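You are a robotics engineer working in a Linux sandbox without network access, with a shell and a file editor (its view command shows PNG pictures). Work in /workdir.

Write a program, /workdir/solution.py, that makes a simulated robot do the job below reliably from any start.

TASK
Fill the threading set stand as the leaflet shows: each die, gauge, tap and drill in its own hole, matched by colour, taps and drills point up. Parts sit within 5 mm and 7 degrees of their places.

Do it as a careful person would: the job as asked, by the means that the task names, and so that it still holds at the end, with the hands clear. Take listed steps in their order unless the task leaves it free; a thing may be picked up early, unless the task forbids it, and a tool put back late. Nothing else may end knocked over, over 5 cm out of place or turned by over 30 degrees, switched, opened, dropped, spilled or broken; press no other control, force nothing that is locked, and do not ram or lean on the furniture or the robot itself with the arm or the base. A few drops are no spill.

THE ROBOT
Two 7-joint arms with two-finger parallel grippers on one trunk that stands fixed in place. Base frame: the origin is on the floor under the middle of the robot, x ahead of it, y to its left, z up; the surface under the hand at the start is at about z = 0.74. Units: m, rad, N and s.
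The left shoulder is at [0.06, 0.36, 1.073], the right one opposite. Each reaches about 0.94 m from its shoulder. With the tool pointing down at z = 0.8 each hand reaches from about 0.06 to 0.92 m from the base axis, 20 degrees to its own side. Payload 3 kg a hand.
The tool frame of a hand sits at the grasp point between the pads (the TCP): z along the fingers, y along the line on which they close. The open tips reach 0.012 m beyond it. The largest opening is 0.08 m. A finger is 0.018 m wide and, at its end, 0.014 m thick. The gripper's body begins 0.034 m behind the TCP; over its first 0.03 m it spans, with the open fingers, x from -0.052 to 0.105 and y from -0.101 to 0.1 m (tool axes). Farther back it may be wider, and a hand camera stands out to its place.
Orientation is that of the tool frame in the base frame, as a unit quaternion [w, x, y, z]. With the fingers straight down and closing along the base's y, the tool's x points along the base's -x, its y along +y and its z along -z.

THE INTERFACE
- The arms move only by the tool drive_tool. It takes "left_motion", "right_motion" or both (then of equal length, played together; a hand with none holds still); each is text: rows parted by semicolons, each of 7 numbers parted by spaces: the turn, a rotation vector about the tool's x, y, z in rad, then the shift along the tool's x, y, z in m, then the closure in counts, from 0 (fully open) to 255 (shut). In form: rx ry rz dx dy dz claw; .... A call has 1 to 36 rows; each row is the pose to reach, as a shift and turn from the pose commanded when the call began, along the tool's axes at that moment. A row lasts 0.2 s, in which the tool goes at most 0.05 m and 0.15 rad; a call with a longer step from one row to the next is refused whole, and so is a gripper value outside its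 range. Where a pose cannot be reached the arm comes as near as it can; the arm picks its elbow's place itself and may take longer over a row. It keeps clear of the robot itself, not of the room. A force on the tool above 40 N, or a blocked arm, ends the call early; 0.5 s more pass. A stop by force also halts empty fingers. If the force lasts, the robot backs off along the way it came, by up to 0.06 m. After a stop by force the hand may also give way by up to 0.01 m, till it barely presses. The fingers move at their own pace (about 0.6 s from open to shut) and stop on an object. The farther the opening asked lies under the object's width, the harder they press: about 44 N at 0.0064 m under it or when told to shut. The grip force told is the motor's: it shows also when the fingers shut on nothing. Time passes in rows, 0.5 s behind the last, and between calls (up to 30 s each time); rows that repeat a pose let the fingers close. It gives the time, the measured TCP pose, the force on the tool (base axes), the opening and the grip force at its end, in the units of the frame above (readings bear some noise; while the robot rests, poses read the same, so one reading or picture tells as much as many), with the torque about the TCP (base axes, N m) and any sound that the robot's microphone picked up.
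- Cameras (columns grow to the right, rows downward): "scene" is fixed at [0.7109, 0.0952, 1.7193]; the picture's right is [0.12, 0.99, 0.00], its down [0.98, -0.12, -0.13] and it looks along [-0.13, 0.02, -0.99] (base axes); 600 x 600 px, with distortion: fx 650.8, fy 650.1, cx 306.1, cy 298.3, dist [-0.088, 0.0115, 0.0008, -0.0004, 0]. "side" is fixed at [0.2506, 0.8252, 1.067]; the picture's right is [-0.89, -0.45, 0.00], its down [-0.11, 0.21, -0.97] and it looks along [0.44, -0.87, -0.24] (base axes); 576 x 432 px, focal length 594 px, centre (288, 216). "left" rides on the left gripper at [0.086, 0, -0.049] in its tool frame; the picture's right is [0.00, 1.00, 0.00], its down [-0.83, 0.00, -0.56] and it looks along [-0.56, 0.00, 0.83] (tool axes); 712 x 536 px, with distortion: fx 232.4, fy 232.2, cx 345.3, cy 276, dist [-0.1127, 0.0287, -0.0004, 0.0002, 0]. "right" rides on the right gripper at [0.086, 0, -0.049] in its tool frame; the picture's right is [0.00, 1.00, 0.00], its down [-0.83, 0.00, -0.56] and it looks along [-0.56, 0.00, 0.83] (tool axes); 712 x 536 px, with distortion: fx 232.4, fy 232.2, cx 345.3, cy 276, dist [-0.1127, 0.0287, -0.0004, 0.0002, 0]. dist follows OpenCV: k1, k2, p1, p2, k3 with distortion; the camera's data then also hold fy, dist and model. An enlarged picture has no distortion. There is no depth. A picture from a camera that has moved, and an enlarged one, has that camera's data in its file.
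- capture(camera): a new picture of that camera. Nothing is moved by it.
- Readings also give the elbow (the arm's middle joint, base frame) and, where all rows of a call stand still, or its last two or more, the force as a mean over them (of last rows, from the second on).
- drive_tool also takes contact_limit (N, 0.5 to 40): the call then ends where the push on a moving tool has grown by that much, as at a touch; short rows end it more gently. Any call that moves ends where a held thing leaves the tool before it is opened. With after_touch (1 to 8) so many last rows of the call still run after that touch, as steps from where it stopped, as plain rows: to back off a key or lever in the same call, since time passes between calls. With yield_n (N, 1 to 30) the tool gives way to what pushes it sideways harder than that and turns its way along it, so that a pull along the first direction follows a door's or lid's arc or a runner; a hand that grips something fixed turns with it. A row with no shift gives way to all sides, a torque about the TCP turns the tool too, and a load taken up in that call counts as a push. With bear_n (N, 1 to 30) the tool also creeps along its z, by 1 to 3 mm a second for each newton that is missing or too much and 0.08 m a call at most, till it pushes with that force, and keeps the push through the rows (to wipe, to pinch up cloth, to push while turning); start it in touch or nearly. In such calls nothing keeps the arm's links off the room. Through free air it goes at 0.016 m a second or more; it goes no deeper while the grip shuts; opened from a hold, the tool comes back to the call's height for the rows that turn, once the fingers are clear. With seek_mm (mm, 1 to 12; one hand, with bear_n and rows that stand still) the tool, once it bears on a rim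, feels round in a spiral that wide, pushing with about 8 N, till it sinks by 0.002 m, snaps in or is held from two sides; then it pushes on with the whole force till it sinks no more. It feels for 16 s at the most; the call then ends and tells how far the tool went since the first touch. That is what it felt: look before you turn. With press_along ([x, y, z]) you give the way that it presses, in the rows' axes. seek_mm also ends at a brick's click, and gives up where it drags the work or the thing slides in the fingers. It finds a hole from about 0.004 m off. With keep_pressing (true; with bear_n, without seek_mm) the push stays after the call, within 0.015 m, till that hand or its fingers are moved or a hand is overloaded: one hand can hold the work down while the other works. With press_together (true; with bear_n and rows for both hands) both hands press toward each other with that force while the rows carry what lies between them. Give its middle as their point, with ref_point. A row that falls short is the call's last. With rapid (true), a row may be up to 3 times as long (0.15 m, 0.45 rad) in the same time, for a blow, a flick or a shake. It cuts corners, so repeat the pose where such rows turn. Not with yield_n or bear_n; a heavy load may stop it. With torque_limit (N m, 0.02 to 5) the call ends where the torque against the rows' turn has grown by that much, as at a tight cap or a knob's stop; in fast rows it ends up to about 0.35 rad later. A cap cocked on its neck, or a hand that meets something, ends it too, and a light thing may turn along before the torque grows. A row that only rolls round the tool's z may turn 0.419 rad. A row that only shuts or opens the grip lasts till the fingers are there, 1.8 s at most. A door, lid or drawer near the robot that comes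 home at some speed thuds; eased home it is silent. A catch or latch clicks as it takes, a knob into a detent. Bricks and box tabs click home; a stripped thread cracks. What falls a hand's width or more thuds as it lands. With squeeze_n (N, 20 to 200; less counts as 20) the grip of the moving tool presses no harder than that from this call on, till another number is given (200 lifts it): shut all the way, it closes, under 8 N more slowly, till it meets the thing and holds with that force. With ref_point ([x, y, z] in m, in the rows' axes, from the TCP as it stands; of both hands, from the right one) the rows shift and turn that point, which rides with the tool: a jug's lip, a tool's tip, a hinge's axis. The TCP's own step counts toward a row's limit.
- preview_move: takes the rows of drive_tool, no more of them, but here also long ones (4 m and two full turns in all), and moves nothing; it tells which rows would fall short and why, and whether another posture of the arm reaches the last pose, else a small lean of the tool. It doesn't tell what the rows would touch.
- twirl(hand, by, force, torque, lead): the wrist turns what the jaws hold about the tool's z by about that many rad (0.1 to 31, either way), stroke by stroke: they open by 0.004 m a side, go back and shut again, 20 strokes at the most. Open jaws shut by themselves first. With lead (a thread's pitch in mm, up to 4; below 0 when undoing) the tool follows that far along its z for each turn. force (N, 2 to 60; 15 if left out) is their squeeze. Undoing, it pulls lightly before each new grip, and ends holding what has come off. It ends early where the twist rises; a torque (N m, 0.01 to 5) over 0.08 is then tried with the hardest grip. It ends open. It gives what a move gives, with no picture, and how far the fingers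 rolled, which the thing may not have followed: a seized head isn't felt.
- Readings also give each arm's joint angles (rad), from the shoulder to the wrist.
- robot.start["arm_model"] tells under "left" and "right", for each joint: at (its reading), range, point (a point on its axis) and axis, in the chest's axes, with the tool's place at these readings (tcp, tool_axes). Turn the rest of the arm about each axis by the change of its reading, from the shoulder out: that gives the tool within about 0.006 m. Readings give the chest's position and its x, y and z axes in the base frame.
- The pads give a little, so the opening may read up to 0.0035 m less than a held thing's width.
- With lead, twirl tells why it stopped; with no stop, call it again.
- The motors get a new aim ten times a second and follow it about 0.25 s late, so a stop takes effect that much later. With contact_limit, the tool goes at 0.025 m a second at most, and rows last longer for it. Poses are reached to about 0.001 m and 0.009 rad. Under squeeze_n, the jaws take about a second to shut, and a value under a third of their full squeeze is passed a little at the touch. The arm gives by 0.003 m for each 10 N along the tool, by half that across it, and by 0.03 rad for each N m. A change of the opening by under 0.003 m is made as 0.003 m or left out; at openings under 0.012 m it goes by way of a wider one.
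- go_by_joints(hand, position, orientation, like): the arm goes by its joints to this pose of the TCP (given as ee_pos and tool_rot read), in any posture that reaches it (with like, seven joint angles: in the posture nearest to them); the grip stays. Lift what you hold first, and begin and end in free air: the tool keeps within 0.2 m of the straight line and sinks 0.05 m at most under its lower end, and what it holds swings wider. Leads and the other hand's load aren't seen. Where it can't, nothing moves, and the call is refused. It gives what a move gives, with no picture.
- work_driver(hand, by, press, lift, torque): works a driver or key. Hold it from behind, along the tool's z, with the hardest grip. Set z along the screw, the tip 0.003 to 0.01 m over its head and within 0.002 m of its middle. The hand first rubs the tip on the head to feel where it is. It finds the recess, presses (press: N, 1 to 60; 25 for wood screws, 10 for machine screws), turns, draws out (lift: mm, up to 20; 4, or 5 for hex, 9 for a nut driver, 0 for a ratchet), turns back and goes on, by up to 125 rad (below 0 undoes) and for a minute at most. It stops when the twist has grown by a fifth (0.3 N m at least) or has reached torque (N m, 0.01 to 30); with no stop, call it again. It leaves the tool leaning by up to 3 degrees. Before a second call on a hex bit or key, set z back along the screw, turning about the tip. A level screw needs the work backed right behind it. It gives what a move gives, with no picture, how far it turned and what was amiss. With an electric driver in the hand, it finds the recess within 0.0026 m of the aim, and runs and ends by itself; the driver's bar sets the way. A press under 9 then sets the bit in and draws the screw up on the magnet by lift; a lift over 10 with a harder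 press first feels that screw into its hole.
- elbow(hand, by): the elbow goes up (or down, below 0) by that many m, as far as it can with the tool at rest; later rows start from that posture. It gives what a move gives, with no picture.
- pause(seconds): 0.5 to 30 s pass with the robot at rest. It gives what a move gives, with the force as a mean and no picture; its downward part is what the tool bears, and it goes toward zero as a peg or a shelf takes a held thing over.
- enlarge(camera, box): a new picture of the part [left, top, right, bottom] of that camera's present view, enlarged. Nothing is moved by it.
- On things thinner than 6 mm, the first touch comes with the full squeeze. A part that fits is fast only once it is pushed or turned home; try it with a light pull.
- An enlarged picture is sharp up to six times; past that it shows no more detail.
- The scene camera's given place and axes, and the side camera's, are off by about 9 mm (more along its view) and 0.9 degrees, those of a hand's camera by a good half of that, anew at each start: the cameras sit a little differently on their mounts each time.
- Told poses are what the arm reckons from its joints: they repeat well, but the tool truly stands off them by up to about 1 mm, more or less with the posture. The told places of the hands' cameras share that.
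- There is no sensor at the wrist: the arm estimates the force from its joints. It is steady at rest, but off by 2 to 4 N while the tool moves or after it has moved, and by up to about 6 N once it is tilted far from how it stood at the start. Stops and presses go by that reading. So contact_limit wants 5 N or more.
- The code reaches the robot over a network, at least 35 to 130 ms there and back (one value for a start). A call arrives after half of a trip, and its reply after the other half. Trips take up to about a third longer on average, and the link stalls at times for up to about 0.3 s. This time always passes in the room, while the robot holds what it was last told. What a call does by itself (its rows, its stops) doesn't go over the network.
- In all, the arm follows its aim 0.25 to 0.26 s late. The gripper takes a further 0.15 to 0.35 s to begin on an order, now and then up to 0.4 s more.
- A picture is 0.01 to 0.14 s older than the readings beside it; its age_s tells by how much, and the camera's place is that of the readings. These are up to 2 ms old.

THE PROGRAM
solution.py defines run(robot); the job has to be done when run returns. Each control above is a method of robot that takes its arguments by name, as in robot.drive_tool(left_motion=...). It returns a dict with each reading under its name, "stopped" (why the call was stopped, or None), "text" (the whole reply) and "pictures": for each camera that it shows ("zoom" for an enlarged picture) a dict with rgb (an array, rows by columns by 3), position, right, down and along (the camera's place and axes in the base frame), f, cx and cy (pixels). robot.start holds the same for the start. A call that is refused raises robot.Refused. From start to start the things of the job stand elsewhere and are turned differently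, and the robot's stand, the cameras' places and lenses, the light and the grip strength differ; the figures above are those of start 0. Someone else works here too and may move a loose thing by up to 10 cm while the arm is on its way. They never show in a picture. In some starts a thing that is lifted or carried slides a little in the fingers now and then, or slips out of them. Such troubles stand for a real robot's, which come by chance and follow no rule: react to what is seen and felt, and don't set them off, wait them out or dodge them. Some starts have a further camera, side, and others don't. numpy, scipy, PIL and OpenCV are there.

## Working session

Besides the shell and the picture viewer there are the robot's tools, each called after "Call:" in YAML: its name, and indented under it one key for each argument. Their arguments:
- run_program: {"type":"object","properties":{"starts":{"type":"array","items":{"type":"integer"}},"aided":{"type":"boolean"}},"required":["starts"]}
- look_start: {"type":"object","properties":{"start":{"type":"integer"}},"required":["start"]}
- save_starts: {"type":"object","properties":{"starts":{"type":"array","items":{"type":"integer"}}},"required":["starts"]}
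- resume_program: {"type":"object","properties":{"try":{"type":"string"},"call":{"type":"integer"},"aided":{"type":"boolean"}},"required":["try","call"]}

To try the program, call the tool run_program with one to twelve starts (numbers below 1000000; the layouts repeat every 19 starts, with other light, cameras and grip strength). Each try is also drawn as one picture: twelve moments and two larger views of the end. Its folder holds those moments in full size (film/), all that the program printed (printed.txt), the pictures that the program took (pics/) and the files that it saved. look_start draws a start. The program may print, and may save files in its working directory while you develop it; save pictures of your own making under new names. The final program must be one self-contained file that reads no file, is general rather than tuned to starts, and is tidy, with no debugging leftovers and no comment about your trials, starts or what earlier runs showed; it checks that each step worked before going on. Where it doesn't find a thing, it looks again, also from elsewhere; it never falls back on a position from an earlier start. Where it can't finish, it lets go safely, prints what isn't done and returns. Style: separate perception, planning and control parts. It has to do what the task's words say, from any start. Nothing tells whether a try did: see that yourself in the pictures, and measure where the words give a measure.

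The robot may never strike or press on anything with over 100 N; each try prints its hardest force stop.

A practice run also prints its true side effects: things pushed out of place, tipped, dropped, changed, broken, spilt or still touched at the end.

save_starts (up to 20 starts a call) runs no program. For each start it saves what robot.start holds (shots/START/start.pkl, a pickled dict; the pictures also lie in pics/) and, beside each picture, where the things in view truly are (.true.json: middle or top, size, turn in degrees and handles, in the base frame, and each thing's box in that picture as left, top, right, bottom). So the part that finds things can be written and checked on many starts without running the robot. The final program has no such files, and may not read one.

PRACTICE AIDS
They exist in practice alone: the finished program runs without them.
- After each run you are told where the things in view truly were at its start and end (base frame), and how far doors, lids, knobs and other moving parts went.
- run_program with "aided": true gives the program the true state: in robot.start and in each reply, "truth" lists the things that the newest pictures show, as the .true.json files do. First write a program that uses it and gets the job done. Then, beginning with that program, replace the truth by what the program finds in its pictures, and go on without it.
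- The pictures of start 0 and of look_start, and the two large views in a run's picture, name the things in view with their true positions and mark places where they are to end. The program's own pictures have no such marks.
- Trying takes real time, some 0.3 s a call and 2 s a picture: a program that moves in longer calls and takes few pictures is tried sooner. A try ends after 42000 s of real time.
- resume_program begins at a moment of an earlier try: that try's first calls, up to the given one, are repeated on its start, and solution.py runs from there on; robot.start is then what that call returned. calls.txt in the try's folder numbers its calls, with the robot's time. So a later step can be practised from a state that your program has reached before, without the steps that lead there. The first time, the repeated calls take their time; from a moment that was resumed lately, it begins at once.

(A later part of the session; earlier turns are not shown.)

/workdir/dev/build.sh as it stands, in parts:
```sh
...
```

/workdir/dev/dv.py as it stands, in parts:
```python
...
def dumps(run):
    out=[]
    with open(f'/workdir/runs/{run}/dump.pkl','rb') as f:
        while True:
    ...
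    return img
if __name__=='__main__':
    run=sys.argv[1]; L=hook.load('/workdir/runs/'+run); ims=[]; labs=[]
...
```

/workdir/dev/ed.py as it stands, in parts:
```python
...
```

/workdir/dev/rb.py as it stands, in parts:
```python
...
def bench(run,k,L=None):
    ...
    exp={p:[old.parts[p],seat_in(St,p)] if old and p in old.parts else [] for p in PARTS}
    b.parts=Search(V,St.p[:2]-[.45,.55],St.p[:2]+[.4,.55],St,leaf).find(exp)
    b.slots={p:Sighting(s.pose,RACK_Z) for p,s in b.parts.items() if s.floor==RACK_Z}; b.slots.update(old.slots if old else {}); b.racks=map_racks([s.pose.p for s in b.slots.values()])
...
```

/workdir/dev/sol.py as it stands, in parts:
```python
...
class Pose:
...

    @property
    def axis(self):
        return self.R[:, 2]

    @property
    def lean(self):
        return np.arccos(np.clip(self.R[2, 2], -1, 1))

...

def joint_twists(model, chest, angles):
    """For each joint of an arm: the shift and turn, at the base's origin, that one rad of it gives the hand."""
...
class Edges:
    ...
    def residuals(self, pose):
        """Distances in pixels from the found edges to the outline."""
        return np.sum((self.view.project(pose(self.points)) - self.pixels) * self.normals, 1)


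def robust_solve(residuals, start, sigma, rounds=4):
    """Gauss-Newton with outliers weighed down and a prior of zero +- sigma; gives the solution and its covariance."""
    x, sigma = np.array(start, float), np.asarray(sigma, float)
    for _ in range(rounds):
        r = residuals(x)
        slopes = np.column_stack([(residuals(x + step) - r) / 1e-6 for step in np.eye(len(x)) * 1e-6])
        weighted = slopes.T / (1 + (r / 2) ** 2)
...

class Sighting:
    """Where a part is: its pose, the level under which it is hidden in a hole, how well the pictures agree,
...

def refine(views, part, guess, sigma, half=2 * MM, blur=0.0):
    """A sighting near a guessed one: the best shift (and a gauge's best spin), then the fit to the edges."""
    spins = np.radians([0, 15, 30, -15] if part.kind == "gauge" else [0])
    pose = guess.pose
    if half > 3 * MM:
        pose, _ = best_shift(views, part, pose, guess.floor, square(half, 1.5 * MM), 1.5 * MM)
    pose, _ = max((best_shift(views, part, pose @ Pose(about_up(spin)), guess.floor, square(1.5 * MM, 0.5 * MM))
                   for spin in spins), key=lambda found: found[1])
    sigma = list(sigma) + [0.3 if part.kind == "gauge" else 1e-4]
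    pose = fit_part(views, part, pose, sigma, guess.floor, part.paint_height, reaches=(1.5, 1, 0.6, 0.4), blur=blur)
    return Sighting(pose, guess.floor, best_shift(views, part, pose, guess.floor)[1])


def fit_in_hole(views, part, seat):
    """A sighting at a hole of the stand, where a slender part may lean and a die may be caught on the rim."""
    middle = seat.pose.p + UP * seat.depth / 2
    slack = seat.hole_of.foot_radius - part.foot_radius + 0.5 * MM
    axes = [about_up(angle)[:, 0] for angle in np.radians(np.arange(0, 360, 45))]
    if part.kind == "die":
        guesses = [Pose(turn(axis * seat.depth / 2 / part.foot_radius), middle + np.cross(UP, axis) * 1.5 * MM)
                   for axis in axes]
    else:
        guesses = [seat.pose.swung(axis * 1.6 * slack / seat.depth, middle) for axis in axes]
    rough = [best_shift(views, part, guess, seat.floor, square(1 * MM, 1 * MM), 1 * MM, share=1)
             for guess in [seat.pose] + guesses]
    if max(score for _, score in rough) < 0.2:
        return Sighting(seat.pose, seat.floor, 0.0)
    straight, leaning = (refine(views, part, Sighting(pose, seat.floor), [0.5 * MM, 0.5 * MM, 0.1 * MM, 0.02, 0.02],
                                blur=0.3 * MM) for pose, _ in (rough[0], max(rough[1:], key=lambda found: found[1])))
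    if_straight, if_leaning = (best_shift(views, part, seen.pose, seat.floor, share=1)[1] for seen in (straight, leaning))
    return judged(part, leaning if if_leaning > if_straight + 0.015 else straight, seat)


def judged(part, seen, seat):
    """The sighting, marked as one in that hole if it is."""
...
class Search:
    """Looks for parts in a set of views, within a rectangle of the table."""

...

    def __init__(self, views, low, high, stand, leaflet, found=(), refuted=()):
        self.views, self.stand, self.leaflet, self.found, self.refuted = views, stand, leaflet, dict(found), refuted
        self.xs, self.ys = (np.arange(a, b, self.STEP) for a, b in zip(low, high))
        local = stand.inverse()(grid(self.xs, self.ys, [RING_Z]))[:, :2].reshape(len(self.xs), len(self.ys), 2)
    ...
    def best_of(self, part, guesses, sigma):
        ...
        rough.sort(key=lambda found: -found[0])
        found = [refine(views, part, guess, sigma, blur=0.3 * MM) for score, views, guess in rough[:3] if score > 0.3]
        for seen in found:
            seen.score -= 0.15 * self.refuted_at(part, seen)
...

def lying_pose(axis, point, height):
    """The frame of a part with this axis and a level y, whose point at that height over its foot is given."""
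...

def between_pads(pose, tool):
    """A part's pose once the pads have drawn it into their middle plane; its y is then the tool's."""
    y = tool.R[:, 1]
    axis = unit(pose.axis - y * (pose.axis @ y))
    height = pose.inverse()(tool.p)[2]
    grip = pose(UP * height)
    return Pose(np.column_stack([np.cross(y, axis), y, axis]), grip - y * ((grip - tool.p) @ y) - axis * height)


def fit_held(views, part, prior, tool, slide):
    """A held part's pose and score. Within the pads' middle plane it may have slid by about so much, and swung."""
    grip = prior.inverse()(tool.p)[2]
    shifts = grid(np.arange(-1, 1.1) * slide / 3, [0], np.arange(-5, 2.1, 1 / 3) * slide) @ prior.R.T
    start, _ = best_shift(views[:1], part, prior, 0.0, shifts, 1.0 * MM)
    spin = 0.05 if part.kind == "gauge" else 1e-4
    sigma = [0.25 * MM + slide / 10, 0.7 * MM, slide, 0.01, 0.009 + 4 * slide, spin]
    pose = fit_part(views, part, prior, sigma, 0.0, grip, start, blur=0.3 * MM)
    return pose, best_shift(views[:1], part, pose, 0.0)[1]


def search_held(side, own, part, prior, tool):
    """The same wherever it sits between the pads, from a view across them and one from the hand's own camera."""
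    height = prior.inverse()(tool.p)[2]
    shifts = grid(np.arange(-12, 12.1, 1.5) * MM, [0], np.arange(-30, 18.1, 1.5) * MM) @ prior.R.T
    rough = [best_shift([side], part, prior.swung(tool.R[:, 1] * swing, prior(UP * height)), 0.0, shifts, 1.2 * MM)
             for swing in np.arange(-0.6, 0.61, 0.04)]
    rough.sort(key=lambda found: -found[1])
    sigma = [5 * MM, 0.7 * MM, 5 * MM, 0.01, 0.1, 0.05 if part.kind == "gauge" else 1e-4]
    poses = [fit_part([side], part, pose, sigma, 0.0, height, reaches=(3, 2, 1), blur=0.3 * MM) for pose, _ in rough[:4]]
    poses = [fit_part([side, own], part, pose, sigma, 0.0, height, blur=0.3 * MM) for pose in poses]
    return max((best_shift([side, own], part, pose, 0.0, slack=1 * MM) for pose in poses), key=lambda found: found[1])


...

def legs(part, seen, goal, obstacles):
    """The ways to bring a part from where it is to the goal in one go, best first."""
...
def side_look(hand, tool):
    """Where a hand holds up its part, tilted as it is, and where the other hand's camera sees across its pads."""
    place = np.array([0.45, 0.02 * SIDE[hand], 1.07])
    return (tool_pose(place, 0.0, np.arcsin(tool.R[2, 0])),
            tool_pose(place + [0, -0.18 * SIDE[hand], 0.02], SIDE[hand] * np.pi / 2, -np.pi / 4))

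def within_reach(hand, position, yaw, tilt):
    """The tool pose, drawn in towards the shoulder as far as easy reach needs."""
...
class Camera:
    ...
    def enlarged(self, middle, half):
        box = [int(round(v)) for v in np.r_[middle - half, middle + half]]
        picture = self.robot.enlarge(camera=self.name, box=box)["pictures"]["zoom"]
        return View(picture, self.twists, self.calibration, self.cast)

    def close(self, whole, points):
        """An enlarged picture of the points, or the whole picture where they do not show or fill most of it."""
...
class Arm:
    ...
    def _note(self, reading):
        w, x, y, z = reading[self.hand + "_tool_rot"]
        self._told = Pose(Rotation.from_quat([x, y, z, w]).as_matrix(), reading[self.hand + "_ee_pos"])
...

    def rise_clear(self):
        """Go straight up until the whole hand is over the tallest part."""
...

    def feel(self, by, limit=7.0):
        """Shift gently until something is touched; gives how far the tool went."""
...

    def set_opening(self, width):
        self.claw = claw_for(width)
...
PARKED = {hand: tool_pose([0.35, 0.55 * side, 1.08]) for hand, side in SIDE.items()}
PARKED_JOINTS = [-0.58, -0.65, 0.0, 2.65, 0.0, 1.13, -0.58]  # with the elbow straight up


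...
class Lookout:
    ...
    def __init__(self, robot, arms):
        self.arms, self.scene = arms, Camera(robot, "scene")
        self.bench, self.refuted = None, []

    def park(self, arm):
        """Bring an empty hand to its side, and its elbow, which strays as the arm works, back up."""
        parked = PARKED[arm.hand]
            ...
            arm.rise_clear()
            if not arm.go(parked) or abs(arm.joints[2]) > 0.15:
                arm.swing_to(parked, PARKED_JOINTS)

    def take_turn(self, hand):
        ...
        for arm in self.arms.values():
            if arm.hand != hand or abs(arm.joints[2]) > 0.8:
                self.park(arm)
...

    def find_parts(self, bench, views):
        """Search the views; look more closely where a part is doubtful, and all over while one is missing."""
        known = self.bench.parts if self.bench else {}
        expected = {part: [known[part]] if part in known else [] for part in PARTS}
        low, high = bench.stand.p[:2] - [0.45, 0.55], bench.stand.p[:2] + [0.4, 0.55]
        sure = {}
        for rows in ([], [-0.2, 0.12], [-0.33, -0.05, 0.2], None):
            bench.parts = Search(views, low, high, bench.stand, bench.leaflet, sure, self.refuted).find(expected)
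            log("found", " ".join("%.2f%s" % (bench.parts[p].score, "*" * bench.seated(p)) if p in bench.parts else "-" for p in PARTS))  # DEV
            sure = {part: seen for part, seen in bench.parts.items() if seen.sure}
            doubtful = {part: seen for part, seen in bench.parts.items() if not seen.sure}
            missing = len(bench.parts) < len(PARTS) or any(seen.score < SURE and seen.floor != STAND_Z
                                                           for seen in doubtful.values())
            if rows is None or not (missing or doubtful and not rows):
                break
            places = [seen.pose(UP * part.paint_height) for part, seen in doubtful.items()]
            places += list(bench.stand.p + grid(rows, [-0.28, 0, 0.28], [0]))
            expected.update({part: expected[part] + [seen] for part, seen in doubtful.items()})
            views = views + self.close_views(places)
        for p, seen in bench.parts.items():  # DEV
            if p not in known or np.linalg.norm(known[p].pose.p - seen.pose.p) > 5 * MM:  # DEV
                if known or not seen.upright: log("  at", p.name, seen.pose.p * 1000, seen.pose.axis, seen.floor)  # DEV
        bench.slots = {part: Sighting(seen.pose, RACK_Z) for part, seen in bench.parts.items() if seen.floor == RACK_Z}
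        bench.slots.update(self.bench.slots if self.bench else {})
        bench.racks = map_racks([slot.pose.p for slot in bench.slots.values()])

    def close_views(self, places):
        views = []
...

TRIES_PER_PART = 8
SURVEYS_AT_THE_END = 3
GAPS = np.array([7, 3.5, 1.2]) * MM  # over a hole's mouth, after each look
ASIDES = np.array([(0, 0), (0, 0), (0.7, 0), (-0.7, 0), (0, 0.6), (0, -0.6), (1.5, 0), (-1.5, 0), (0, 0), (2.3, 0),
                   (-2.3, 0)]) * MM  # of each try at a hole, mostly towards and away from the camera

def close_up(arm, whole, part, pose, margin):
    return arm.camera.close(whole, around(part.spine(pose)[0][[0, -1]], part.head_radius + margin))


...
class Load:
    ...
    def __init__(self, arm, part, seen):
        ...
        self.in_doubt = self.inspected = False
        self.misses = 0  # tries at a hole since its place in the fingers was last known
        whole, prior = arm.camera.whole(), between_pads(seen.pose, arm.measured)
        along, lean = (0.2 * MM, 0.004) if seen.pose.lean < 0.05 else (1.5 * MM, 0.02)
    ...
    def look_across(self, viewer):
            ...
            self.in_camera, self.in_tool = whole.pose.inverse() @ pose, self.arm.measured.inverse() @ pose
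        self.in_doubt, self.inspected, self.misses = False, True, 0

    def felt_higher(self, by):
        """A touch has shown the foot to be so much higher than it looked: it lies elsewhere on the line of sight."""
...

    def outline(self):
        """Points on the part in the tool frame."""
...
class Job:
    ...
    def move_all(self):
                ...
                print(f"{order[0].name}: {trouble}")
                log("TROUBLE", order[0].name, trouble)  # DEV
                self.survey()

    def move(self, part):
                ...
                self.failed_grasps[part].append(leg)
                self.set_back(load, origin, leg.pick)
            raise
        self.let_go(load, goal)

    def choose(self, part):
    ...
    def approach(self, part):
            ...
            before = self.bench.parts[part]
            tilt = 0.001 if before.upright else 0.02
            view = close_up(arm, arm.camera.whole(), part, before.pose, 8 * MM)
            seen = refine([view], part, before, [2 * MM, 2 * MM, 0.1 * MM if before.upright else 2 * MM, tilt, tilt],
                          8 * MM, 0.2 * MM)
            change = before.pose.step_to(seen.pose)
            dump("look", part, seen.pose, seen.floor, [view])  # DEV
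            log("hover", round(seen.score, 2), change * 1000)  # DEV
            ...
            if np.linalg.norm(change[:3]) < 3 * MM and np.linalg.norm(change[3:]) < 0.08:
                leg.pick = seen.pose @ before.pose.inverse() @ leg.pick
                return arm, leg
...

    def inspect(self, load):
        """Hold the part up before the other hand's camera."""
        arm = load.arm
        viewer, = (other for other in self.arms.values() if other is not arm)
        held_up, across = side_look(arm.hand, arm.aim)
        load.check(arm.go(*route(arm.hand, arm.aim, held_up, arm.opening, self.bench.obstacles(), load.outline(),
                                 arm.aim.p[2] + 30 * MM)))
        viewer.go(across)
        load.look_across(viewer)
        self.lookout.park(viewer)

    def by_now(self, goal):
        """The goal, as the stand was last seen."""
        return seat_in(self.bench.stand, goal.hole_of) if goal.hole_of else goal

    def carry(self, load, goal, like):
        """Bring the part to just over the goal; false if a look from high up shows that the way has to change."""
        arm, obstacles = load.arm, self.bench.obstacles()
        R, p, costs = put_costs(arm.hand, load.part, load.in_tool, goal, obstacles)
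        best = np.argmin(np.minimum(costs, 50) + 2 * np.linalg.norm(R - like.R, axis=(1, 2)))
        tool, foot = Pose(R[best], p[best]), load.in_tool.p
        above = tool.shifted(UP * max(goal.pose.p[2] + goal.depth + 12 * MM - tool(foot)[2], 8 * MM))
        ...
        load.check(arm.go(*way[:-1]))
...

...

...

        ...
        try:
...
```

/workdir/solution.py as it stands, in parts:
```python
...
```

```bash
cd /workdir/dev && cat > t43.py <<'E'
"""single-view drift from two-view fits, for variants of fit_part"""
from dv import *
import sol
def tool_at(L,n,hand):
    r=next(L[k][2] for k in range(n,-1,-1) if hand+'_ee_pos' in L[k][2]); w,x,y,z=r[hand+'_tool_rot']
    return Pose(Rotation.from_quat([x,y,z,w]).as_matrix(),r[hand+'_ee_pos'])
def make(bias,neff):
    def fit_part(views, part, prior, sigma, floor=0.0, pivot=0.0, start=None, reaches=(2, 1.2, 0.7, 0.4), blur=0.0):
        frame = prior @ Pose(p=UP * pivot)
        def pose_at(x): return frame @ Pose().nudged(x) @ Pose(p=-UP * pivot)
        step = np.zeros(6) if start is None else Pose().step_to(frame.inverse() @ start @ Pose(p=UP * pivot))
        def mis(e,pose,noise,b):
            r=e.residuals(pose)
            if not len(r): return r
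            noise=noise*np.sqrt(max(len(r)/neff,1))
            kept=1/np.sqrt(1+len(r)*(b/noise)**2)
            return (r-(1-kept)*r.mean())/noise
        for reach in reaches:
            groups = []
            for view in views:
                sc=view.pixels_per_metre(prior.p)
                noise = np.hypot(0.6, np.hypot(reach * MM / 4, blur) * sc)
                groups += [(edges, noise * factor, bias*sc) for edges, factor in part_edges(view, part, pose_at(step), floor, reach * MM)]
            step, _ = robust_solve(lambda x: np.concatenate([mis(e,pose_at(x),n,b) for e,n,b in groups]), step, sigma, 3)
        return pose_at(step)
    return fit_part
def tr(L,n,part,mid):
    T=L[n][2].get('truth') or []
    c=[t for t in T if part.kind in t['name'].replace('bit','') and (part.kind=='gauge' or part.colour in t['name'])]
    if not c: return None
    return np.array(min(c,key=lambda t:np.linalg.norm(np.array(t['centre'])-mid))['centre'])
VAR=[(0,1e9),(0.25*MM,1e9),(0.25*MM,40),(0.25*MM,12),(0.5*MM,40)]
if __name__=='__main__':
  out=[]
  for run in sys.argv[1:]:
    L=hook.load('/workdir/runs/'+run)
    for d in dumps(run):
        if d['tag']!='side': continue
        part=BY[d['part']]; side,own=vws(L,d); P=Pose(*d['pose']); hand=L[d['ids'][1]][1]['camera']; tool=tool_at(L,d['n'],hand)
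        los=unit(P(UP*part.paint_height)-own.pose.p); row=[]
        for v in VAR:
            sol.fit_part=make(*v)
            row.append([((sol.fit_held([own],part,P,tool,s)[0](UP*part.paint_height)-P(UP*part.paint_height))@los)*1000 for s in (0.3*MM,3*MM)])
        t=tr(L,d['ids'][0],part,P(UP*part.length/2))
        print(d['n'],part.name.ljust(13),np.round(np.array(row).T.ravel(),1), None if t is None else np.round((P(UP*part.length/2)-t)*1000,1)); out.append(row)
    del L
  print('rms',np.sqrt(np.mean(np.square(out),0)).T)
E
cd /workdir && bash dev/build.sh && cd dev && python t43.py 019_start22 019_start30
```

```text
325 green gauge   [0.6 0.2 0.1 0.1 0.1 0.9 0.8 0.7 0.5 0.7] [0.9 1.  0.5]
365 green gauge   [ 0.1 -0.2 -0.1 -0.  -0.1  0.5 -1.  -1.1 -0.9 -1.2] [0.4 0.6 0.8]
396 green gauge   [ 1.   0.   0.   0.  -0.   1.2  0.   0.1  0.1  0. ] [0.2 0.7 0.5]
623 green gauge   [1.2 0.1 0.1 0.1 0.1 1.5 0.2 0.3 0.3 0.2] [0.3 0.8 0. ]
652 green gauge   [1.8 0.6 0.4 0.2 0.3 2.2 1.2 0.9 0.6 0.8] [-0.2  0.6 -0.2]
882 green gauge   [ 0.  -0.2 -0.1 -0.  -0.1  0.3 -1.2 -1.1 -0.8 -1.1] [0.9 0.5 0.1]
1009 green gauge   [ 0.1 -0.1 -0.1 -0.  -0.1  1.  -0.6 -0.6 -0.4 -0.7] [ 0.3 -0.1  0.7]
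1281 yellow gauge  [0.3 0.1 0.1 0.  0.1 0.4 0.2 0.1 0.1 0.1] [0.1 0.4 0.2]
1312 yellow gauge  [0.4 0.1 0.1 0.  0.1 0.7 0.1 0.1 0.1 0.1] [0.4 0.7 1.1]
1353 red gauge     [ 0.7  0.1  0.1  0.1  0.   1.1 -0.   0.1  0.1  0. ] [ 0.3 -0.1  0.4]
1393 blue gauge    [ 0.2  0.   0.   0.   0.   0.4 -0.2 -0.1 -0.  -0.1] [0.9 0.2 0.2]
1434 yellow tap    [ 0.1 -0.  -0.1  0.  -0.1  0.1 -0.2 -0.1  0.1 -0.2] [0.2 0.4 0.6]
1476 blue tap      [ 0.6  0.1  0.1  0.1 -0.   1.6  0.5  0.5  0.3  0.1] [0.7 0.7 0.9]
1515 red tap       [ 0.3  0.2  0.2  0.2  0.2  0.3 -0.   0.   0.  -0.1] [ 0.5 -0.2  0.7]
1560 green tap     [0.4 0.3 0.3 0.3 0.2 0.3 0.2 0.2 0.2 0.2] [0.9 0.6 0. ]
1605 red drill     [ 0.4  0.1  0.  -0.  -0.   1.6  0.8  0.8  0.9  0.6] [-0.5 -0.2  1. ]
1648 blue drill    [0.3 0.1 0.1 0.1 0.  1.5 1.1 1.  0.8 0.9] [-1.8  0.5  1.3]
1926 yellow drill  [0.3 0.2 0.2 0.2 0.2 0.6 0.5 0.3 0.2 0.3] [-0.8  0.5  0.4]
2287 green drill   [ 0.2  0.2  0.3  0.4  0.3 -0.1 -0.5 -0.2 -0.3 -0.5] None
2300 green drill   [ 0.6 -0.3 -0.1  0.1 -0.2  2.  -1.9 -1.   0.3 -1.5] None
2539 green drill   [ 0.2 -0.  -0.1 -0.2 -0.1  0.9  0.2  0.3  0.3  0.3] None
3020 green drill   [-0.  -0.1  0.2  0.2  0.2 -0.4 -0.8 -0.4 -0.3 -0.6] None
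218 yellow gauge  [ 0.5 -0.1 -0.   0.  -0.1  1.1 -0.2 -0.   0.1 -0.1] [0.1 0.9 1.2]
257 green gauge   [ 0.5  0.  -0.  -0.  -0.   0.7 -0.4 -0.2 -0.  -0.6] [0.2 1.4 0.4]
302 red gauge     [ 0.7  0.   0.   0.  -0.   1.3  0.2  0.2  0.1  0.1] [ 0.3 -0.   0.9]
341 blue gauge    [0.4 0.1 0.1 0.1 0.1 0.9 0.4 0.3 0.2 0.2] [-0.   0.3  0.7]
380 green tap     [ 0.1 -0.1 -0.1  0.  -0.1 -0.1 -0.3 -0.2 -0.  -0.3] [-0.4  0.3  0.4]
421 yellow tap    [ 0.5  0.   0.   0.  -0.   1.1  0.   0.1  0.1 -0.1] [-0.1  0.8  0.6]
463 blue tap      [0.6 0.3 0.3 0.2 0.2 1.2 0.5 0.6 0.4 0.3] [-0.2  0.7 -0.1]
492 blue tap      [0.5 0.3 0.1 0.1 0.2 1.2 0.9 0.8 0.6 0.7] [0.6 0.  0.8]
531 red tap       [0.7 0.3 0.3 0.2 0.2 1.  0.5 0.4 0.4 0.3] [ 0.1 -0.2  0.3]
573 blue drill    [ 0.4 -0.2 -0.2 -0.1 -0.2  1.6  0.2  0.3  0.4 -0.2] [-0.  -0.   0.6]
612 red drill     [ 0.2 -0.2 -0.3 -0.3 -0.3  2.7 -0.   0.2  0.9 -0.1] [0.2 1.  0.5]
652 green drill   [0.9 0.4 0.3 0.3 0.3 2.1 1.  1.2 1.3 1. ] None
915 yellow drill  [0.7 0.1 0.1 0.1 0.1 1.5 0.5 0.6 0.5 0.3] [-0.1  0.9  0.1]
rms [[0.59 0.21 0.17 0.14 0.15]
 [1.21 0.65 0.55 0.48 0.56]]
```

```bash
cd /workdir && ls shots | head -50 | tr '\n' ' '; cd dev; cat mont.py; python - <<'E'
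import cv2
from mont import mont
ims=[cv2.imread(f'/workdir/shots/{k}/pics/000_scene.png') for k in (0,3,5,11,18,7)]
mont(ims,'/workdir/v/a.png',3,500,[str(k) for k in (0,3,5,11,18,7)])
E
```

```text
0 1 10 11 12 13 14 15 16 17 18 19 2 20 21 22 23 24 25 26 27 28 29 3 30 31 32 33 34 35 36 37 4 41 5 6 7 8 9 import sys, cv2, numpy as np
def mont(files, out, cols=3, size=None, labels=None):
    ims=[cv2.imread(f) if isinstance(f,str) else f for f in files]
    H=max(i.shape[0] for i in ims); W=max(i.shape[1] for i in ims)
    if size: 
        k=size/W; ims=[cv2.resize(i,None,fx=k,fy=k,interpolation=cv2.INTER_AREA) for i in ims]
        H=max(i.shape[0] for i in ims); W=max(i.shape[1] for i in ims)
    rows=(len(ims)+cols-1)//cols
    o=np.zeros((rows*H,cols*W,3),np.uint8)
    for k,i in enumerate(ims):
        y,x=k//cols*H,k%cols*W
        o[y:y+i.shape[0],x:x+i.shape[1]]=i
        lab = labels[k] if labels else (files[k].split('/')[-1][:-4] if isinstance(files[k],str) else str(k))
        cv2.putText(o,lab,(x+4,y+16),0,0.5,(255,0,255),1)
    cv2.imwrite(out,o)
if __name__=='__main__':
    mont(sys.argv[4:],sys.argv[1],int(sys.argv[2]),int(sys.argv[3]) or None)
```

View /workdir/v/a.png

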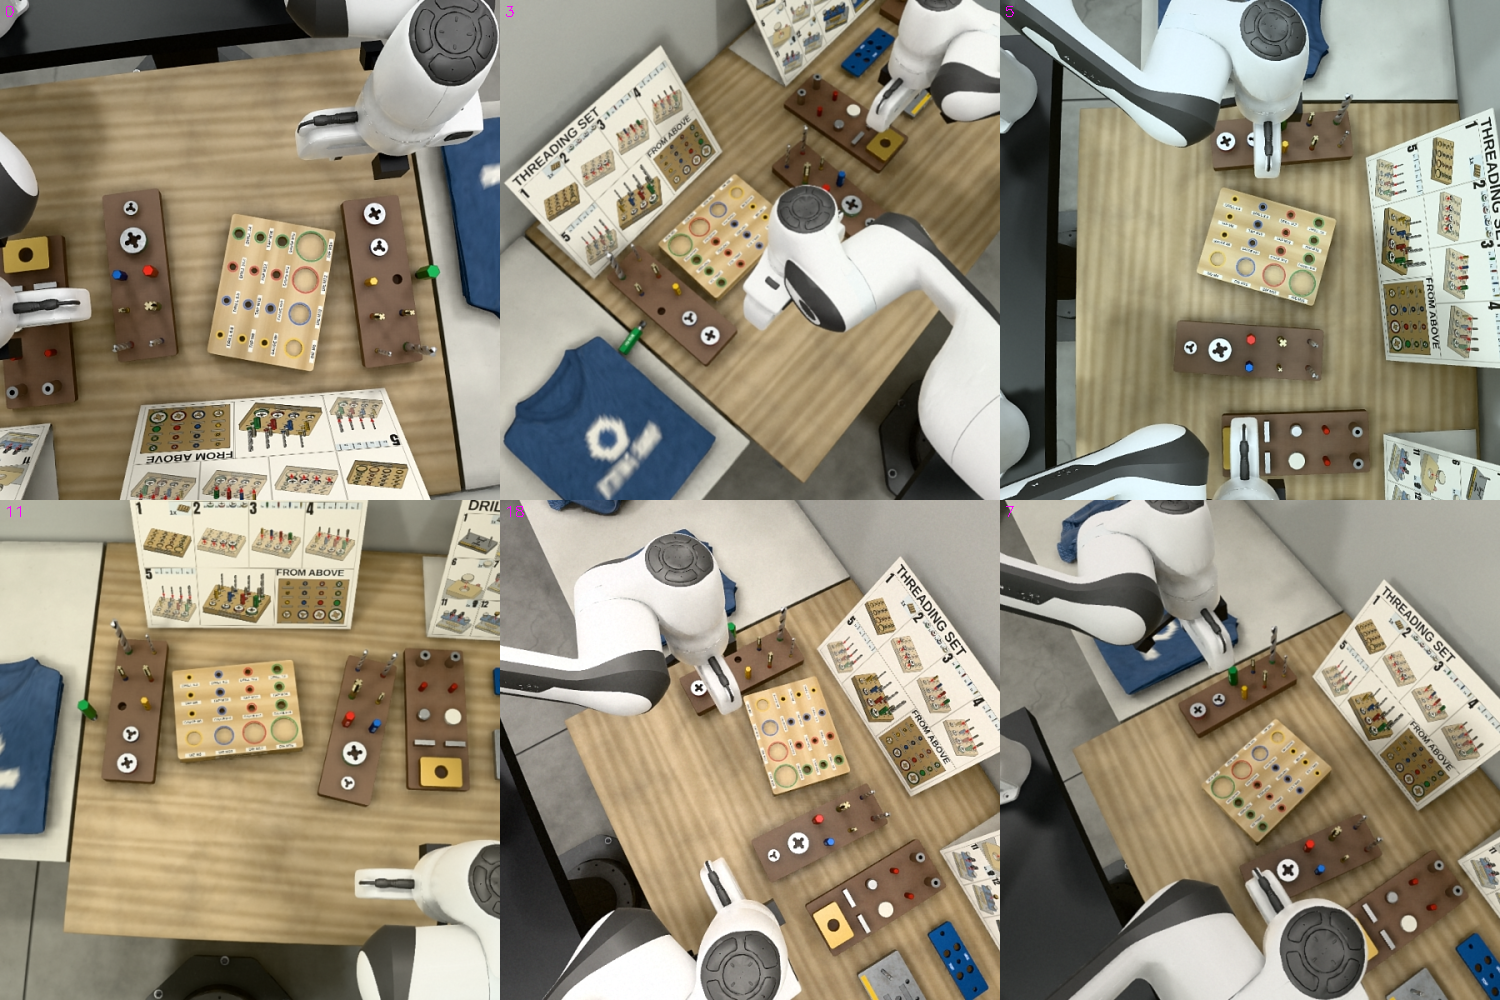

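```bash
cd /workdir/dev && cat > e7.py <<'E'
from ed import *
# --- edge bias
sub(V,'''        return np.sum((self.view.project(pose(self.points)) - self.pixels) * self.normals, 1)
''','''        return np.sum((self.view.project(pose(self.points)) - self.pixels) * self.normals, 1)

    def misfit(self, pose, noise, bias):
        """The residuals over their noise. Neighbours err alike, and all may lie in or out by a common bias."""
        residuals, count = self.residuals(pose), max(len(self.points), 1)
        noise *= np.sqrt(max(count / 40, 1))
        kept = 1 / np.sqrt(1 + count * (bias / noise) ** 2)
        return (residuals - (1 - kept) * residuals.sum() / count) / noise
''')
between(P,'def fit_part(','class Sighting:','''def fit_part(views, part, prior, sigma, floor=0.0, pivot=0.0, y=None, start=None, reaches=(2, 1.2, 0.7, 0.4), blur=0.0):
    """The pose that fits the edges. sigma is the prior's spread along and about axes that have their origin
    at the pivot's height, their z along the part and their y as given, or else the part's own."""
    frame = Pose(prior.R if y is None else axes_along(prior.axis, y), prior(UP * pivot))
    in_frame = frame.inverse() @ prior

    def pose_at(x):
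        return frame @ Pose().nudged(x) @ in_frame

    def misfits(x):
        pose = pose_at(x)
        return np.concatenate([edges.misfit(pose, noise, bias) for edges, noise, bias in groups])

    step = np.zeros(6) if start is None else Pose().step_to(frame.inverse() @ start @ in_frame.inverse())
    for reach in reaches:
        groups = []
        for view in views:
            scale = view.pixels_per_metre(prior.p)
            noise = np.hypot(0.6, np.hypot(reach * MM / 4, blur) * scale)
            groups += [(edges, noise * factor, 0.25 * MM * scale)
                       for edges, factor in part_edges(view, part, pose_at(step), floor, reach * MM)]
        step, _ = robust_solve(misfits, step, sigma, 3)
    return pose_at(step)


''')
sub(M,'''def joint_twists(''','''def axes_along(z, y):
    """The axes with this z whose y is nearest to the given one."""
    y = unit(y - z * (y @ z))
    return np.column_stack([np.cross(y, z), y, z])


def lying_pose(axis, point, height):
    """The frame of a part with this axis and a level y, whose point at that height over its foot is given."""
    return Pose(axes_along(axis, np.cross(UP, axis)), point - axis * height)


def joint_twists(''')
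sub(P,'''    @property
    def depth(self):''','''    @property
    def frame(self):
        """The pose that a grasp goes by; for a lying part it is the one with a level y."""
        return self.pose if self.upright else lying_pose(self.pose.axis, self.pose.p, 0)

    @property
    def depth(self):''')
between(P,'def refine(','def fit_in_hole(','''def refine(views, part, guess, sigma, half=2 * MM, blur=0.0):
    """A sighting near a guessed one: the best shift (and a gauge's best spin), then the fit to the edges."""
    spins = np.radians([0, 15, 30, -15] if part.kind == "gauge" else [0])
    pose = guess.pose
    if half > 3 * MM:
        pose, _ = best_shift(views, part, pose, guess.floor, square(half, 1.5 * MM), 1.5 * MM)
    pose, _ = max((best_shift(views, part, pose @ Pose(about_up(spin)), guess.floor, square(1.5 * MM, 0.5 * MM))
                   for spin in spins), key=lambda found: found[1])
    sigma = list(sigma) + [0.3 if part.kind == "gauge" else 1e-4]
    pose = fit_part(views, part, pose, sigma, guess.floor, part.paint_height, guess.frame.R[:, 1],
                    reaches=(1.5, 1, 0.6, 0.4), blur=blur)
    return Sighting(pose, guess.floor, best_shift(views, part, pose, guess.floor)[1])


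def refine_either_way(views, part, guess, sigma, half=2 * MM, blur=0.0):
    """The same, but a slender part that lies may also run the other way from its paint."""
    seen = refine(views, part, guess, sigma, half, blur)
    if seen.upright or part.kind == "die":
        return seen
    turned = lying_pose(-seen.pose.axis, seen.pose(UP * part.paint_height), part.paint_height)
    other = refine(views, part, Sighting(turned, seen.floor), sigma, blur=blur)
    return other if other.score > seen.score + 0.02 else seen


def look_again(view, part, before):
    """A sighting from one close view. That tells little of heights, so they are taken to be as before."""
    if before.upright:
        sigma = [2 * MM, 2 * MM, 0.1 * MM, 0.002, 0.002]
    else:
        sigma = [0.3 * MM, 2 * MM, 2 * MM, 0.05, 0.005]
    return refine_either_way([view], part, before, sigma, 8 * MM, 0.2 * MM)


''')
sub(P,'''        found = [refine(views, part, guess, sigma, blur=0.3 * MM) for score, views, guess in rough[:3] if score > 0.3]
''','''        found = [refine_either_way(views, part, guess, sigma, blur=0.3 * MM)
                 for score, views, guess in rough[:3] if score > 0.3]
''')
between(P,'def lying_pose(',None,'''def between_pads(pose, tool):
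    """A part's pose once the pads have drawn it into their middle plane."""
    y = tool.R[:, 1]
    grip = pose(UP * pose.inverse()(tool.p)[2])
    swung = pose.swung(np.cross(pose.axis, unit(pose.axis - y * (pose.axis @ y))), grip)
    return swung.shifted(-y * ((grip - tool.p) @ y))


def fit_held(views, part, prior, tool, slide):
    """A held part's pose and score. Within the pads' middle plane it may have slid by about so much, and swung."""
    grip, y = prior.inverse()(tool.p)[2], tool.R[:, 1]
    shifts = grid(np.arange(-1, 1.1) * slide / 3, [0], np.arange(-5, 2.1, 1 / 3) * slide) @ axes_along(prior.axis, y).T
    start, _ = best_shift(views[:1], part, prior, 0.0, shifts, 1.0 * MM)
    spin = 0.05 if part.kind == "gauge" else 1e-4
    sigma = [0.25 * MM + slide / 10, 0.7 * MM, slide, 0.01, 0.009 + 4 * slide, spin]
    pose = fit_part(views, part, prior, sigma, 0.0, grip, y, start, blur=0.3 * MM)
    return pose, best_shift(views[:1], part, pose, 0.0)[1]


def search_held(side, own, part, prior, tool):
    """The same wherever it sits between the pads, from a view across them and one from the hand's own camera."""
    grip, y = prior.inverse()(tool.p)[2], tool.R[:, 1]
    shifts = grid(np.arange(-12, 12.1, 1.5), [0], np.arange(-30, 18.1, 1.5)) * MM @ axes_along(prior.axis, y).T
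    rough = [best_shift([side], part, prior.swung(y * swing, prior(UP * grip)), 0.0, shifts, 1.2 * MM)
             for swing in np.arange(-0.6, 0.61, 0.04)]
    rough.sort(key=lambda found: -found[1])
    sigma = [5 * MM, 0.7 * MM, 5 * MM, 0.01, 0.1, 0.2 if part.kind == "gauge" else 1e-4]
    poses = [fit_part([side], part, pose, sigma, 0.0, grip, y, reaches=(3, 2, 1), blur=0.3 * MM)
             for pose, _ in rough[:4]]
    poses = [fit_part([side, own], part, pose, sigma, 0.0, grip, y, blur=0.3 * MM) for pose in poses]
    return max((best_shift([side, own], part, pose, 0.0, slack=1 * MM) for pose in poses), key=lambda found: found[1])
''')
sub(P,'''    """Looks for parts in a set of views, within a rectangle of the table."""''','''    """Looks for parts in a set of views, wherever the hands can reach."""''')
sub(P,'''    def __init__(self, views, low, high, stand, leaflet, found=(), refuted=()):''','''    def __init__(self, views, stand, leaflet, found=(), refuted=()):''')
sub(P,'''        self.xs, self.ys = (np.arange(a, b, self.STEP) for a, b in zip(low, high))''','''        self.xs, self.ys = np.arange(0.24, 1.06, self.STEP), np.arange(-0.6, 0.6, self.STEP)''')

# --- planning
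sub(L,'''def legs(part, seen''','''def puts(hand, part, held, goal, obstacles, like):
    """A few of these poses, the best first; it is better for the tool to be turned about like this."""
    R, p, costs = put_costs(hand, part, held, goal, obstacles)
    order = np.argsort(np.minimum(costs, 50) + 2 * np.linalg.norm(R - like.R, axis=(1, 2)))
    return [Pose(R[k], p[k]) for k in order[:np.clip(np.isfinite(costs).sum(), 1, 24):3]]


def legs(part, seen''')
sub(L,'''    """Where a hand holds up its part, tilted as it is, and where the other hand's camera sees across its pads."""''','''    """Where a hand holds up its part, tilted about as it is, and where the other's camera sees across its pads."""''')
sub(L,'''tool_pose(place, 0.0, np.arcsin(tool.R[2, 0])),''','''tool_pose(place, 0.0, np.clip(np.arcsin(tool.R[2, 0]), -0.26, 0.52)),''')
sub(L,'''def within_reach(''','''def easy_joints(hand, tool):
    """For a tool pose with no yaw: joint angles near the posture with the elbow straight up."""
    out = SIDE[hand] * float(bearing(hand, tool.p))
    return [-out, -0.65, 0.0, 2.65, 0.0, 1.13, -out]


def places_to_search(bench, near):
    """Places all over the table in front of the leaflet, the nearest to a point first."""
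    places = grid([0.4, 0.62, 0.84], np.arange(-0.4, 0.5, 0.27), [RACK_Z])
    places = places[bench.leaflet.inverse()(places)[:, 0] < 0.05]
    return sorted(places, key=lambda place: np.linalg.norm(place - near))


def within_reach(''')

# --- control
sub(C,'''        box = [int(round(v)) for v in np.r_[middle - half, middle + half]]
''','''        box = [int(round(v)) for v in np.r_[middle - half, middle + half]]
''')
sub(C,'''    def close(self, whole, points):''','''    def zoomed(self, whole, point, zoom):
        half = whole.size / zoom / 2
        return self.enlarged(np.clip(whole.project(point), half, whole.size - half), half)

    def close(self, whole, points):''')
between(C,'    def rise_clear(self):','    def feel(','''    def rise_clear(self, load=()):
        """Go straight up until the whole hand, and these points that it carries, are over the tallest part."""
        lowest = self.aim(np.r_[hand_points(0.08)[0], np.reshape(load, (-1, 3))])[:, 2].min()
        return self.go(self.aim.shifted(UP * max(FREE_Z - lowest, 0)))

    @property
    def strained(self):
        """The elbow strays as the arm works, and the wrist may flip over."""
        return abs(self.joints[2]) > 0.8 or abs(self.joints[4]) > 1.6

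    def swing_to(self, pose):
        """Go by the joints, through free air, into an easy posture."""
        x, y, z, w = Rotation.from_matrix(pose.R).as_quat()
        try:
            self._note(self.robot.go_by_joints(hand=self.hand, position=pose.p.tolist(), orientation=[w, x, y, z],
                                               like=easy_joints(self.hand, pose)))
        except self.robot.Refused:
            return
        self._told_aim = self._told

''')
sub(C,'''    def set_opening(self, width):''','''    def seek(self, reach):
        """Bear down on a rim and feel round for the hole; gives how far the tool sank, and whether it found one."""
        begin = self.aim
        reply = self.robot.drive_tool(**self._rows([begin] * 2), bear_n=8, seek_mm=round(reach / MM),
                                      press_along=(-UP @ begin.R).tolist())
        self._note(reply)
        self._told_aim = self._told
        log("SEEK", (self.aim.p - begin.p) * 1000, reply["stopped"])  # DEV
        return begin.p[2] - self.aim.p[2], "held from two sides" in (reply["stopped"] or "")

    def set_opening(self, width):''')

# --- task
sub(T,'''PARKED_JOINTS = [-0.58, -0.65, 0.0, 2.65, 0.0, 1.13, -0.58]  # with the elbow straight up
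''','')
sub(T,'''        self.bench, self.refuted = None, []
''','''        self.bench, self.refuted, self.lost_at = None, [], []
''')
sub(T,'''        """Bring an empty hand to its side, and its elbow, which strays as the arm works, back up."""''','''        """Bring an empty hand to its side, and the arm into an easy posture."""''')
sub(T,'''            if not arm.go(parked) or abs(arm.joints[2]) > 0.15:
                arm.swing_to(parked, PARKED_JOINTS)''','''            if not arm.go(parked) or arm.strained or abs(arm.joints[2]) > 0.15:
                arm.swing_to(parked)''')
sub(T,'''            if arm.hand != hand or abs(arm.joints[2]) > 0.8:''','''            if arm.hand != hand or arm.strained:''')
between(T,'    def find_parts(self','        for p, seen in bench.parts.items():  # DEV','''    def find_parts(self, bench, views):
        """Search the views; look more closely where a part is doubtful, and further afield while one is missing."""
        known = self.bench.parts if self.bench else {}
        expected = {part: [known[part]] if part in known else [] for part in PARTS}
        places = self.lost_at + places_to_search(bench, (self.lost_at or [bench.stand.p])[0])
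        afield, examined, sure = [places[:1], places[1:5], places[5:]], [], {}
        for _ in range(8):
            bench.parts = Search(views, bench.stand, bench.leaflet, sure, self.refuted).find(expected)
            log("found", " ".join("%.2f%s" % (bench.parts[p].score, "*" * bench.seated(p)) if p in bench.parts else "-" for p in PARTS))  # DEV
            sure = {part: seen for part, seen in bench.parts.items() if seen.sure}
            doubtful = {part: seen for part, seen in bench.parts.items() if not seen.sure}
            expected.update({part: expected[part] + [seen] for part, seen in doubtful.items()})
            spots = []
            for spot in (seen.pose(UP * part.paint_height) for part, seen in doubtful.items()):
                if all(np.linalg.norm(spot - other) > 40 * MM for other in examined + spots):
                    spots.append(spot)
            if spots:
                examined, views = examined + spots, views + self.close_views(spots, zoom=2.7)
            elif afield and sum(seen.sure or seen.score >= SURE or seen.floor == STAND_Z
                                for seen in bench.parts.values()) < len(PARTS):
                views = views + self.close_views(afield.pop(0), zoom=2.0)
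            else:
                break
        self.lost_at = []
''')
between(T,'    def close_views(self','''

# ====''','''    def close_views(self, places, zoom):
        return [self.arms[hand].camera.zoomed(whole, place, zoom)
                for hand in HANDS for place in places if (place[1] > 0) == (hand == "left")
                for whole in self.visit(hand, viewpoints_over(hand, place))]
''')
sub(T,'TRIES_PER_PART = 8','TRIES_PER_PART = 14')
between(T,'ASIDES = ','''

def close_up''','')
sub(T,'''        self.misses = 0  # tries at a hole since its place in the fingers was last known
''','')
sub(T,'''        self.in_doubt, self.inspected, self.misses = False, True, 0
''','''        self.inspected = True
''')
between(T,'    def felt_higher(','    def outline(','''    def sticks_out(self):
        """How far the foot is under the fingertips."""
        return self.arm.aim(hand_points(self.arm.opening)[0])[:, 2].min() - self.arm.aim(self.in_tool.p)[2]

''')
sub(T,'''                self.set_back(load, origin, leg.pick)
            raise''','''                self.set_back(load, origin, leg.pick)
            if part not in self.bench.parts:
                self.lookout.lost_at = [np.r_[arm.aim.p[:2], RACK_Z]]
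            raise''')
sub(T,'''            tilt = 0.001 if before.upright else 0.02
            view = close_up(arm, arm.camera.whole(), part, before.pose, 8 * MM)
            seen = refine([view], part, before, [2 * MM, 2 * MM, 0.1 * MM if before.upright else 2 * MM, tilt, tilt],
                          8 * MM, 0.2 * MM)
            change = before.pose.step_to(seen.pose)
''','''            view = close_up(arm, arm.camera.whole(), part, before.pose, 8 * MM)
            seen = look_again(view, part, before)
            change = before.frame.step_to(seen.frame)
''')
sub(T,'''leg.pick = seen.pose @ before.pose.inverse() @ leg.pick''','''leg.pick = seen.frame @ before.frame.inverse() @ leg.pick''')
between(T,'    def inspect(self','    def by_now(','''    def inspect(self, load):
        """Hold the part up in an easy posture, and a slender one before the other hand's camera."""
        arm = load.arm
        viewer, = (other for other in self.arms.values() if other is not arm)
        held_up, across = side_look(arm.hand, arm.aim)
        way = route(arm.hand, arm.aim, held_up, arm.opening, self.bench.obstacles(), load.outline(),
                    arm.aim.p[2] + 30 * MM)
        if not (arm.can_follow(*way) and arm.go(*way)) or arm.strained:
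            load.check()
            arm.rise_clear(load.outline())
            arm.swing_to(held_up)
        load.check(np.linalg.norm(arm.aim.p - held_up.p) < 20 * MM)
        if load.part.kind != "die":
            viewer.go(across)
            load.look_across(viewer)
            self.lookout.park(viewer)
        load.in_doubt = False

''')
between(T,'    def carry(self','    def stand_in(self, views)','''    def carry(self, load, goal, like):
        """Bring the part to just over the goal; false if the way has to change."""
        arm, obstacles, foot = load.arm, self.bench.obstacles(), load.in_tool.p
        for tool in puts(arm.hand, load.part, load.in_tool, goal, obstacles, like):
            above = tool.shifted(UP * max(goal.pose.p[2] + goal.depth + 12 * MM - tool(foot)[2], 8 * MM))
            way = route(arm.hand, arm.aim, above, arm.opening, obstacles, load.outline(), above.p[2] + 12 * MM)
            if arm.can_follow(*way, tool):
                break
            log("cannot carry")  # DEV
        else:
            load.in_doubt = True
            return False
        load.check(arm.go(*way[:-1]))
        _, views = load.look()
        log("high", load.note, load.change)  # DEV
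        if load.in_doubt or np.linalg.norm(load.in_tool.p - foot) > 4 * MM:
            return False
        if goal.hole_of and not self.stand_in(views):
            return False
        load.check(arm.go(above, stride=25 * MM))
        return True

''')
sub(T,'def steer(self, load, goal, gap, aside):','def steer(self, load, goal, gap):')
sub(T,'''        miss = mouth + about_up(load.arm.aim.yaw) @ np.r_[aside, gap] - pose.p
''','''        miss = mouth + UP * gap - pose.p
''')
between(T,'        gaps = GAPS\n','    def set_back(','''        if not all(self.steer(load, goal, gap) for gap in GAPS):
            return False
        enough = min(goal.depth, load.sticks_out()) - (1.5 * MM if part.kind == "die" else 4 * MM)
        sunk, found = arm.feel(-UP * (GAPS[-1] + goal.depth + 8 * MM)) - GAPS[-1], False
        log("sunk", part.name, round(sunk * 1000, 1), "of", round(enough * 1000, 1), arm.force)  # DEV
        if sunk < enough and load.held:
            further, found = arm.seek(4 * MM)
            sunk += further
        load.check()
        if sunk >= enough or found and (part.kind == "die" or load.inspected and sunk > 9 * MM):
            return True
        load.check(arm.go(arm.aim.shifted(UP * (max(sunk, 0) + 12 * MM)), stride=12 * MM))
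        load.in_doubt = True
        return False

''')
sub(T,'''        load.misses = 0
        try:''','''        try:''')
sub(T,'''        if goal.hole_of:
            seen = fit_in_hole([view], part, goal)
        else:
            seen = refine([view], part, goal, [2 * MM, 2 * MM, 0.1 * MM if goal.upright else 2 * MM, 0.02, 0.02], 8 * MM, 0.2 * MM)
''','''        seen = fit_in_hole([view], part, goal) if goal.hole_of else look_again(view, part, goal)
''')
sub(T,'''                log("TROUBLE", order[0].name, trouble)  # DEV
                self.survey()''','''                log("TROUBLE", order[0].name, trouble)  # DEV
                self.survey()
                stuck.clear()''')
E
python e7.py && sed -i 's/Search(V,St.p\[:2\]-\[.45,.55\],St.p\[:2\]+\[.4,.55\],St,leaf)/Search(V,St,leaf)/' rb.py && cat >> patch.py <<'E'
    if 'aside' in names:
        steer=sol.Job.steer; rng=np.random.default_rng(1); done=set()
        def off(self,load,goal,gap):
            ok=steer(self,load,goal,gap)
            if ok and gap==sol.GAPS[-1] and load.part not in done:
                done.add(load.part); a=rng.uniform(0,7); d=np.array([np.cos(a),np.sin(a),0])*rng.uniform(1.5,3)*1e-3
                devtools.log('ASIDE',d*1000); load.arm.go(load.arm.aim.shifted(d))
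            return ok
        sol.Job.steer=off
E
cd /workdir && bash dev/build.sh aside && cd dev && python -c "import sol" && python -m pyflakes sol.py 2>&1 | head
```

```text
python3.13: No module named pyflakes
```

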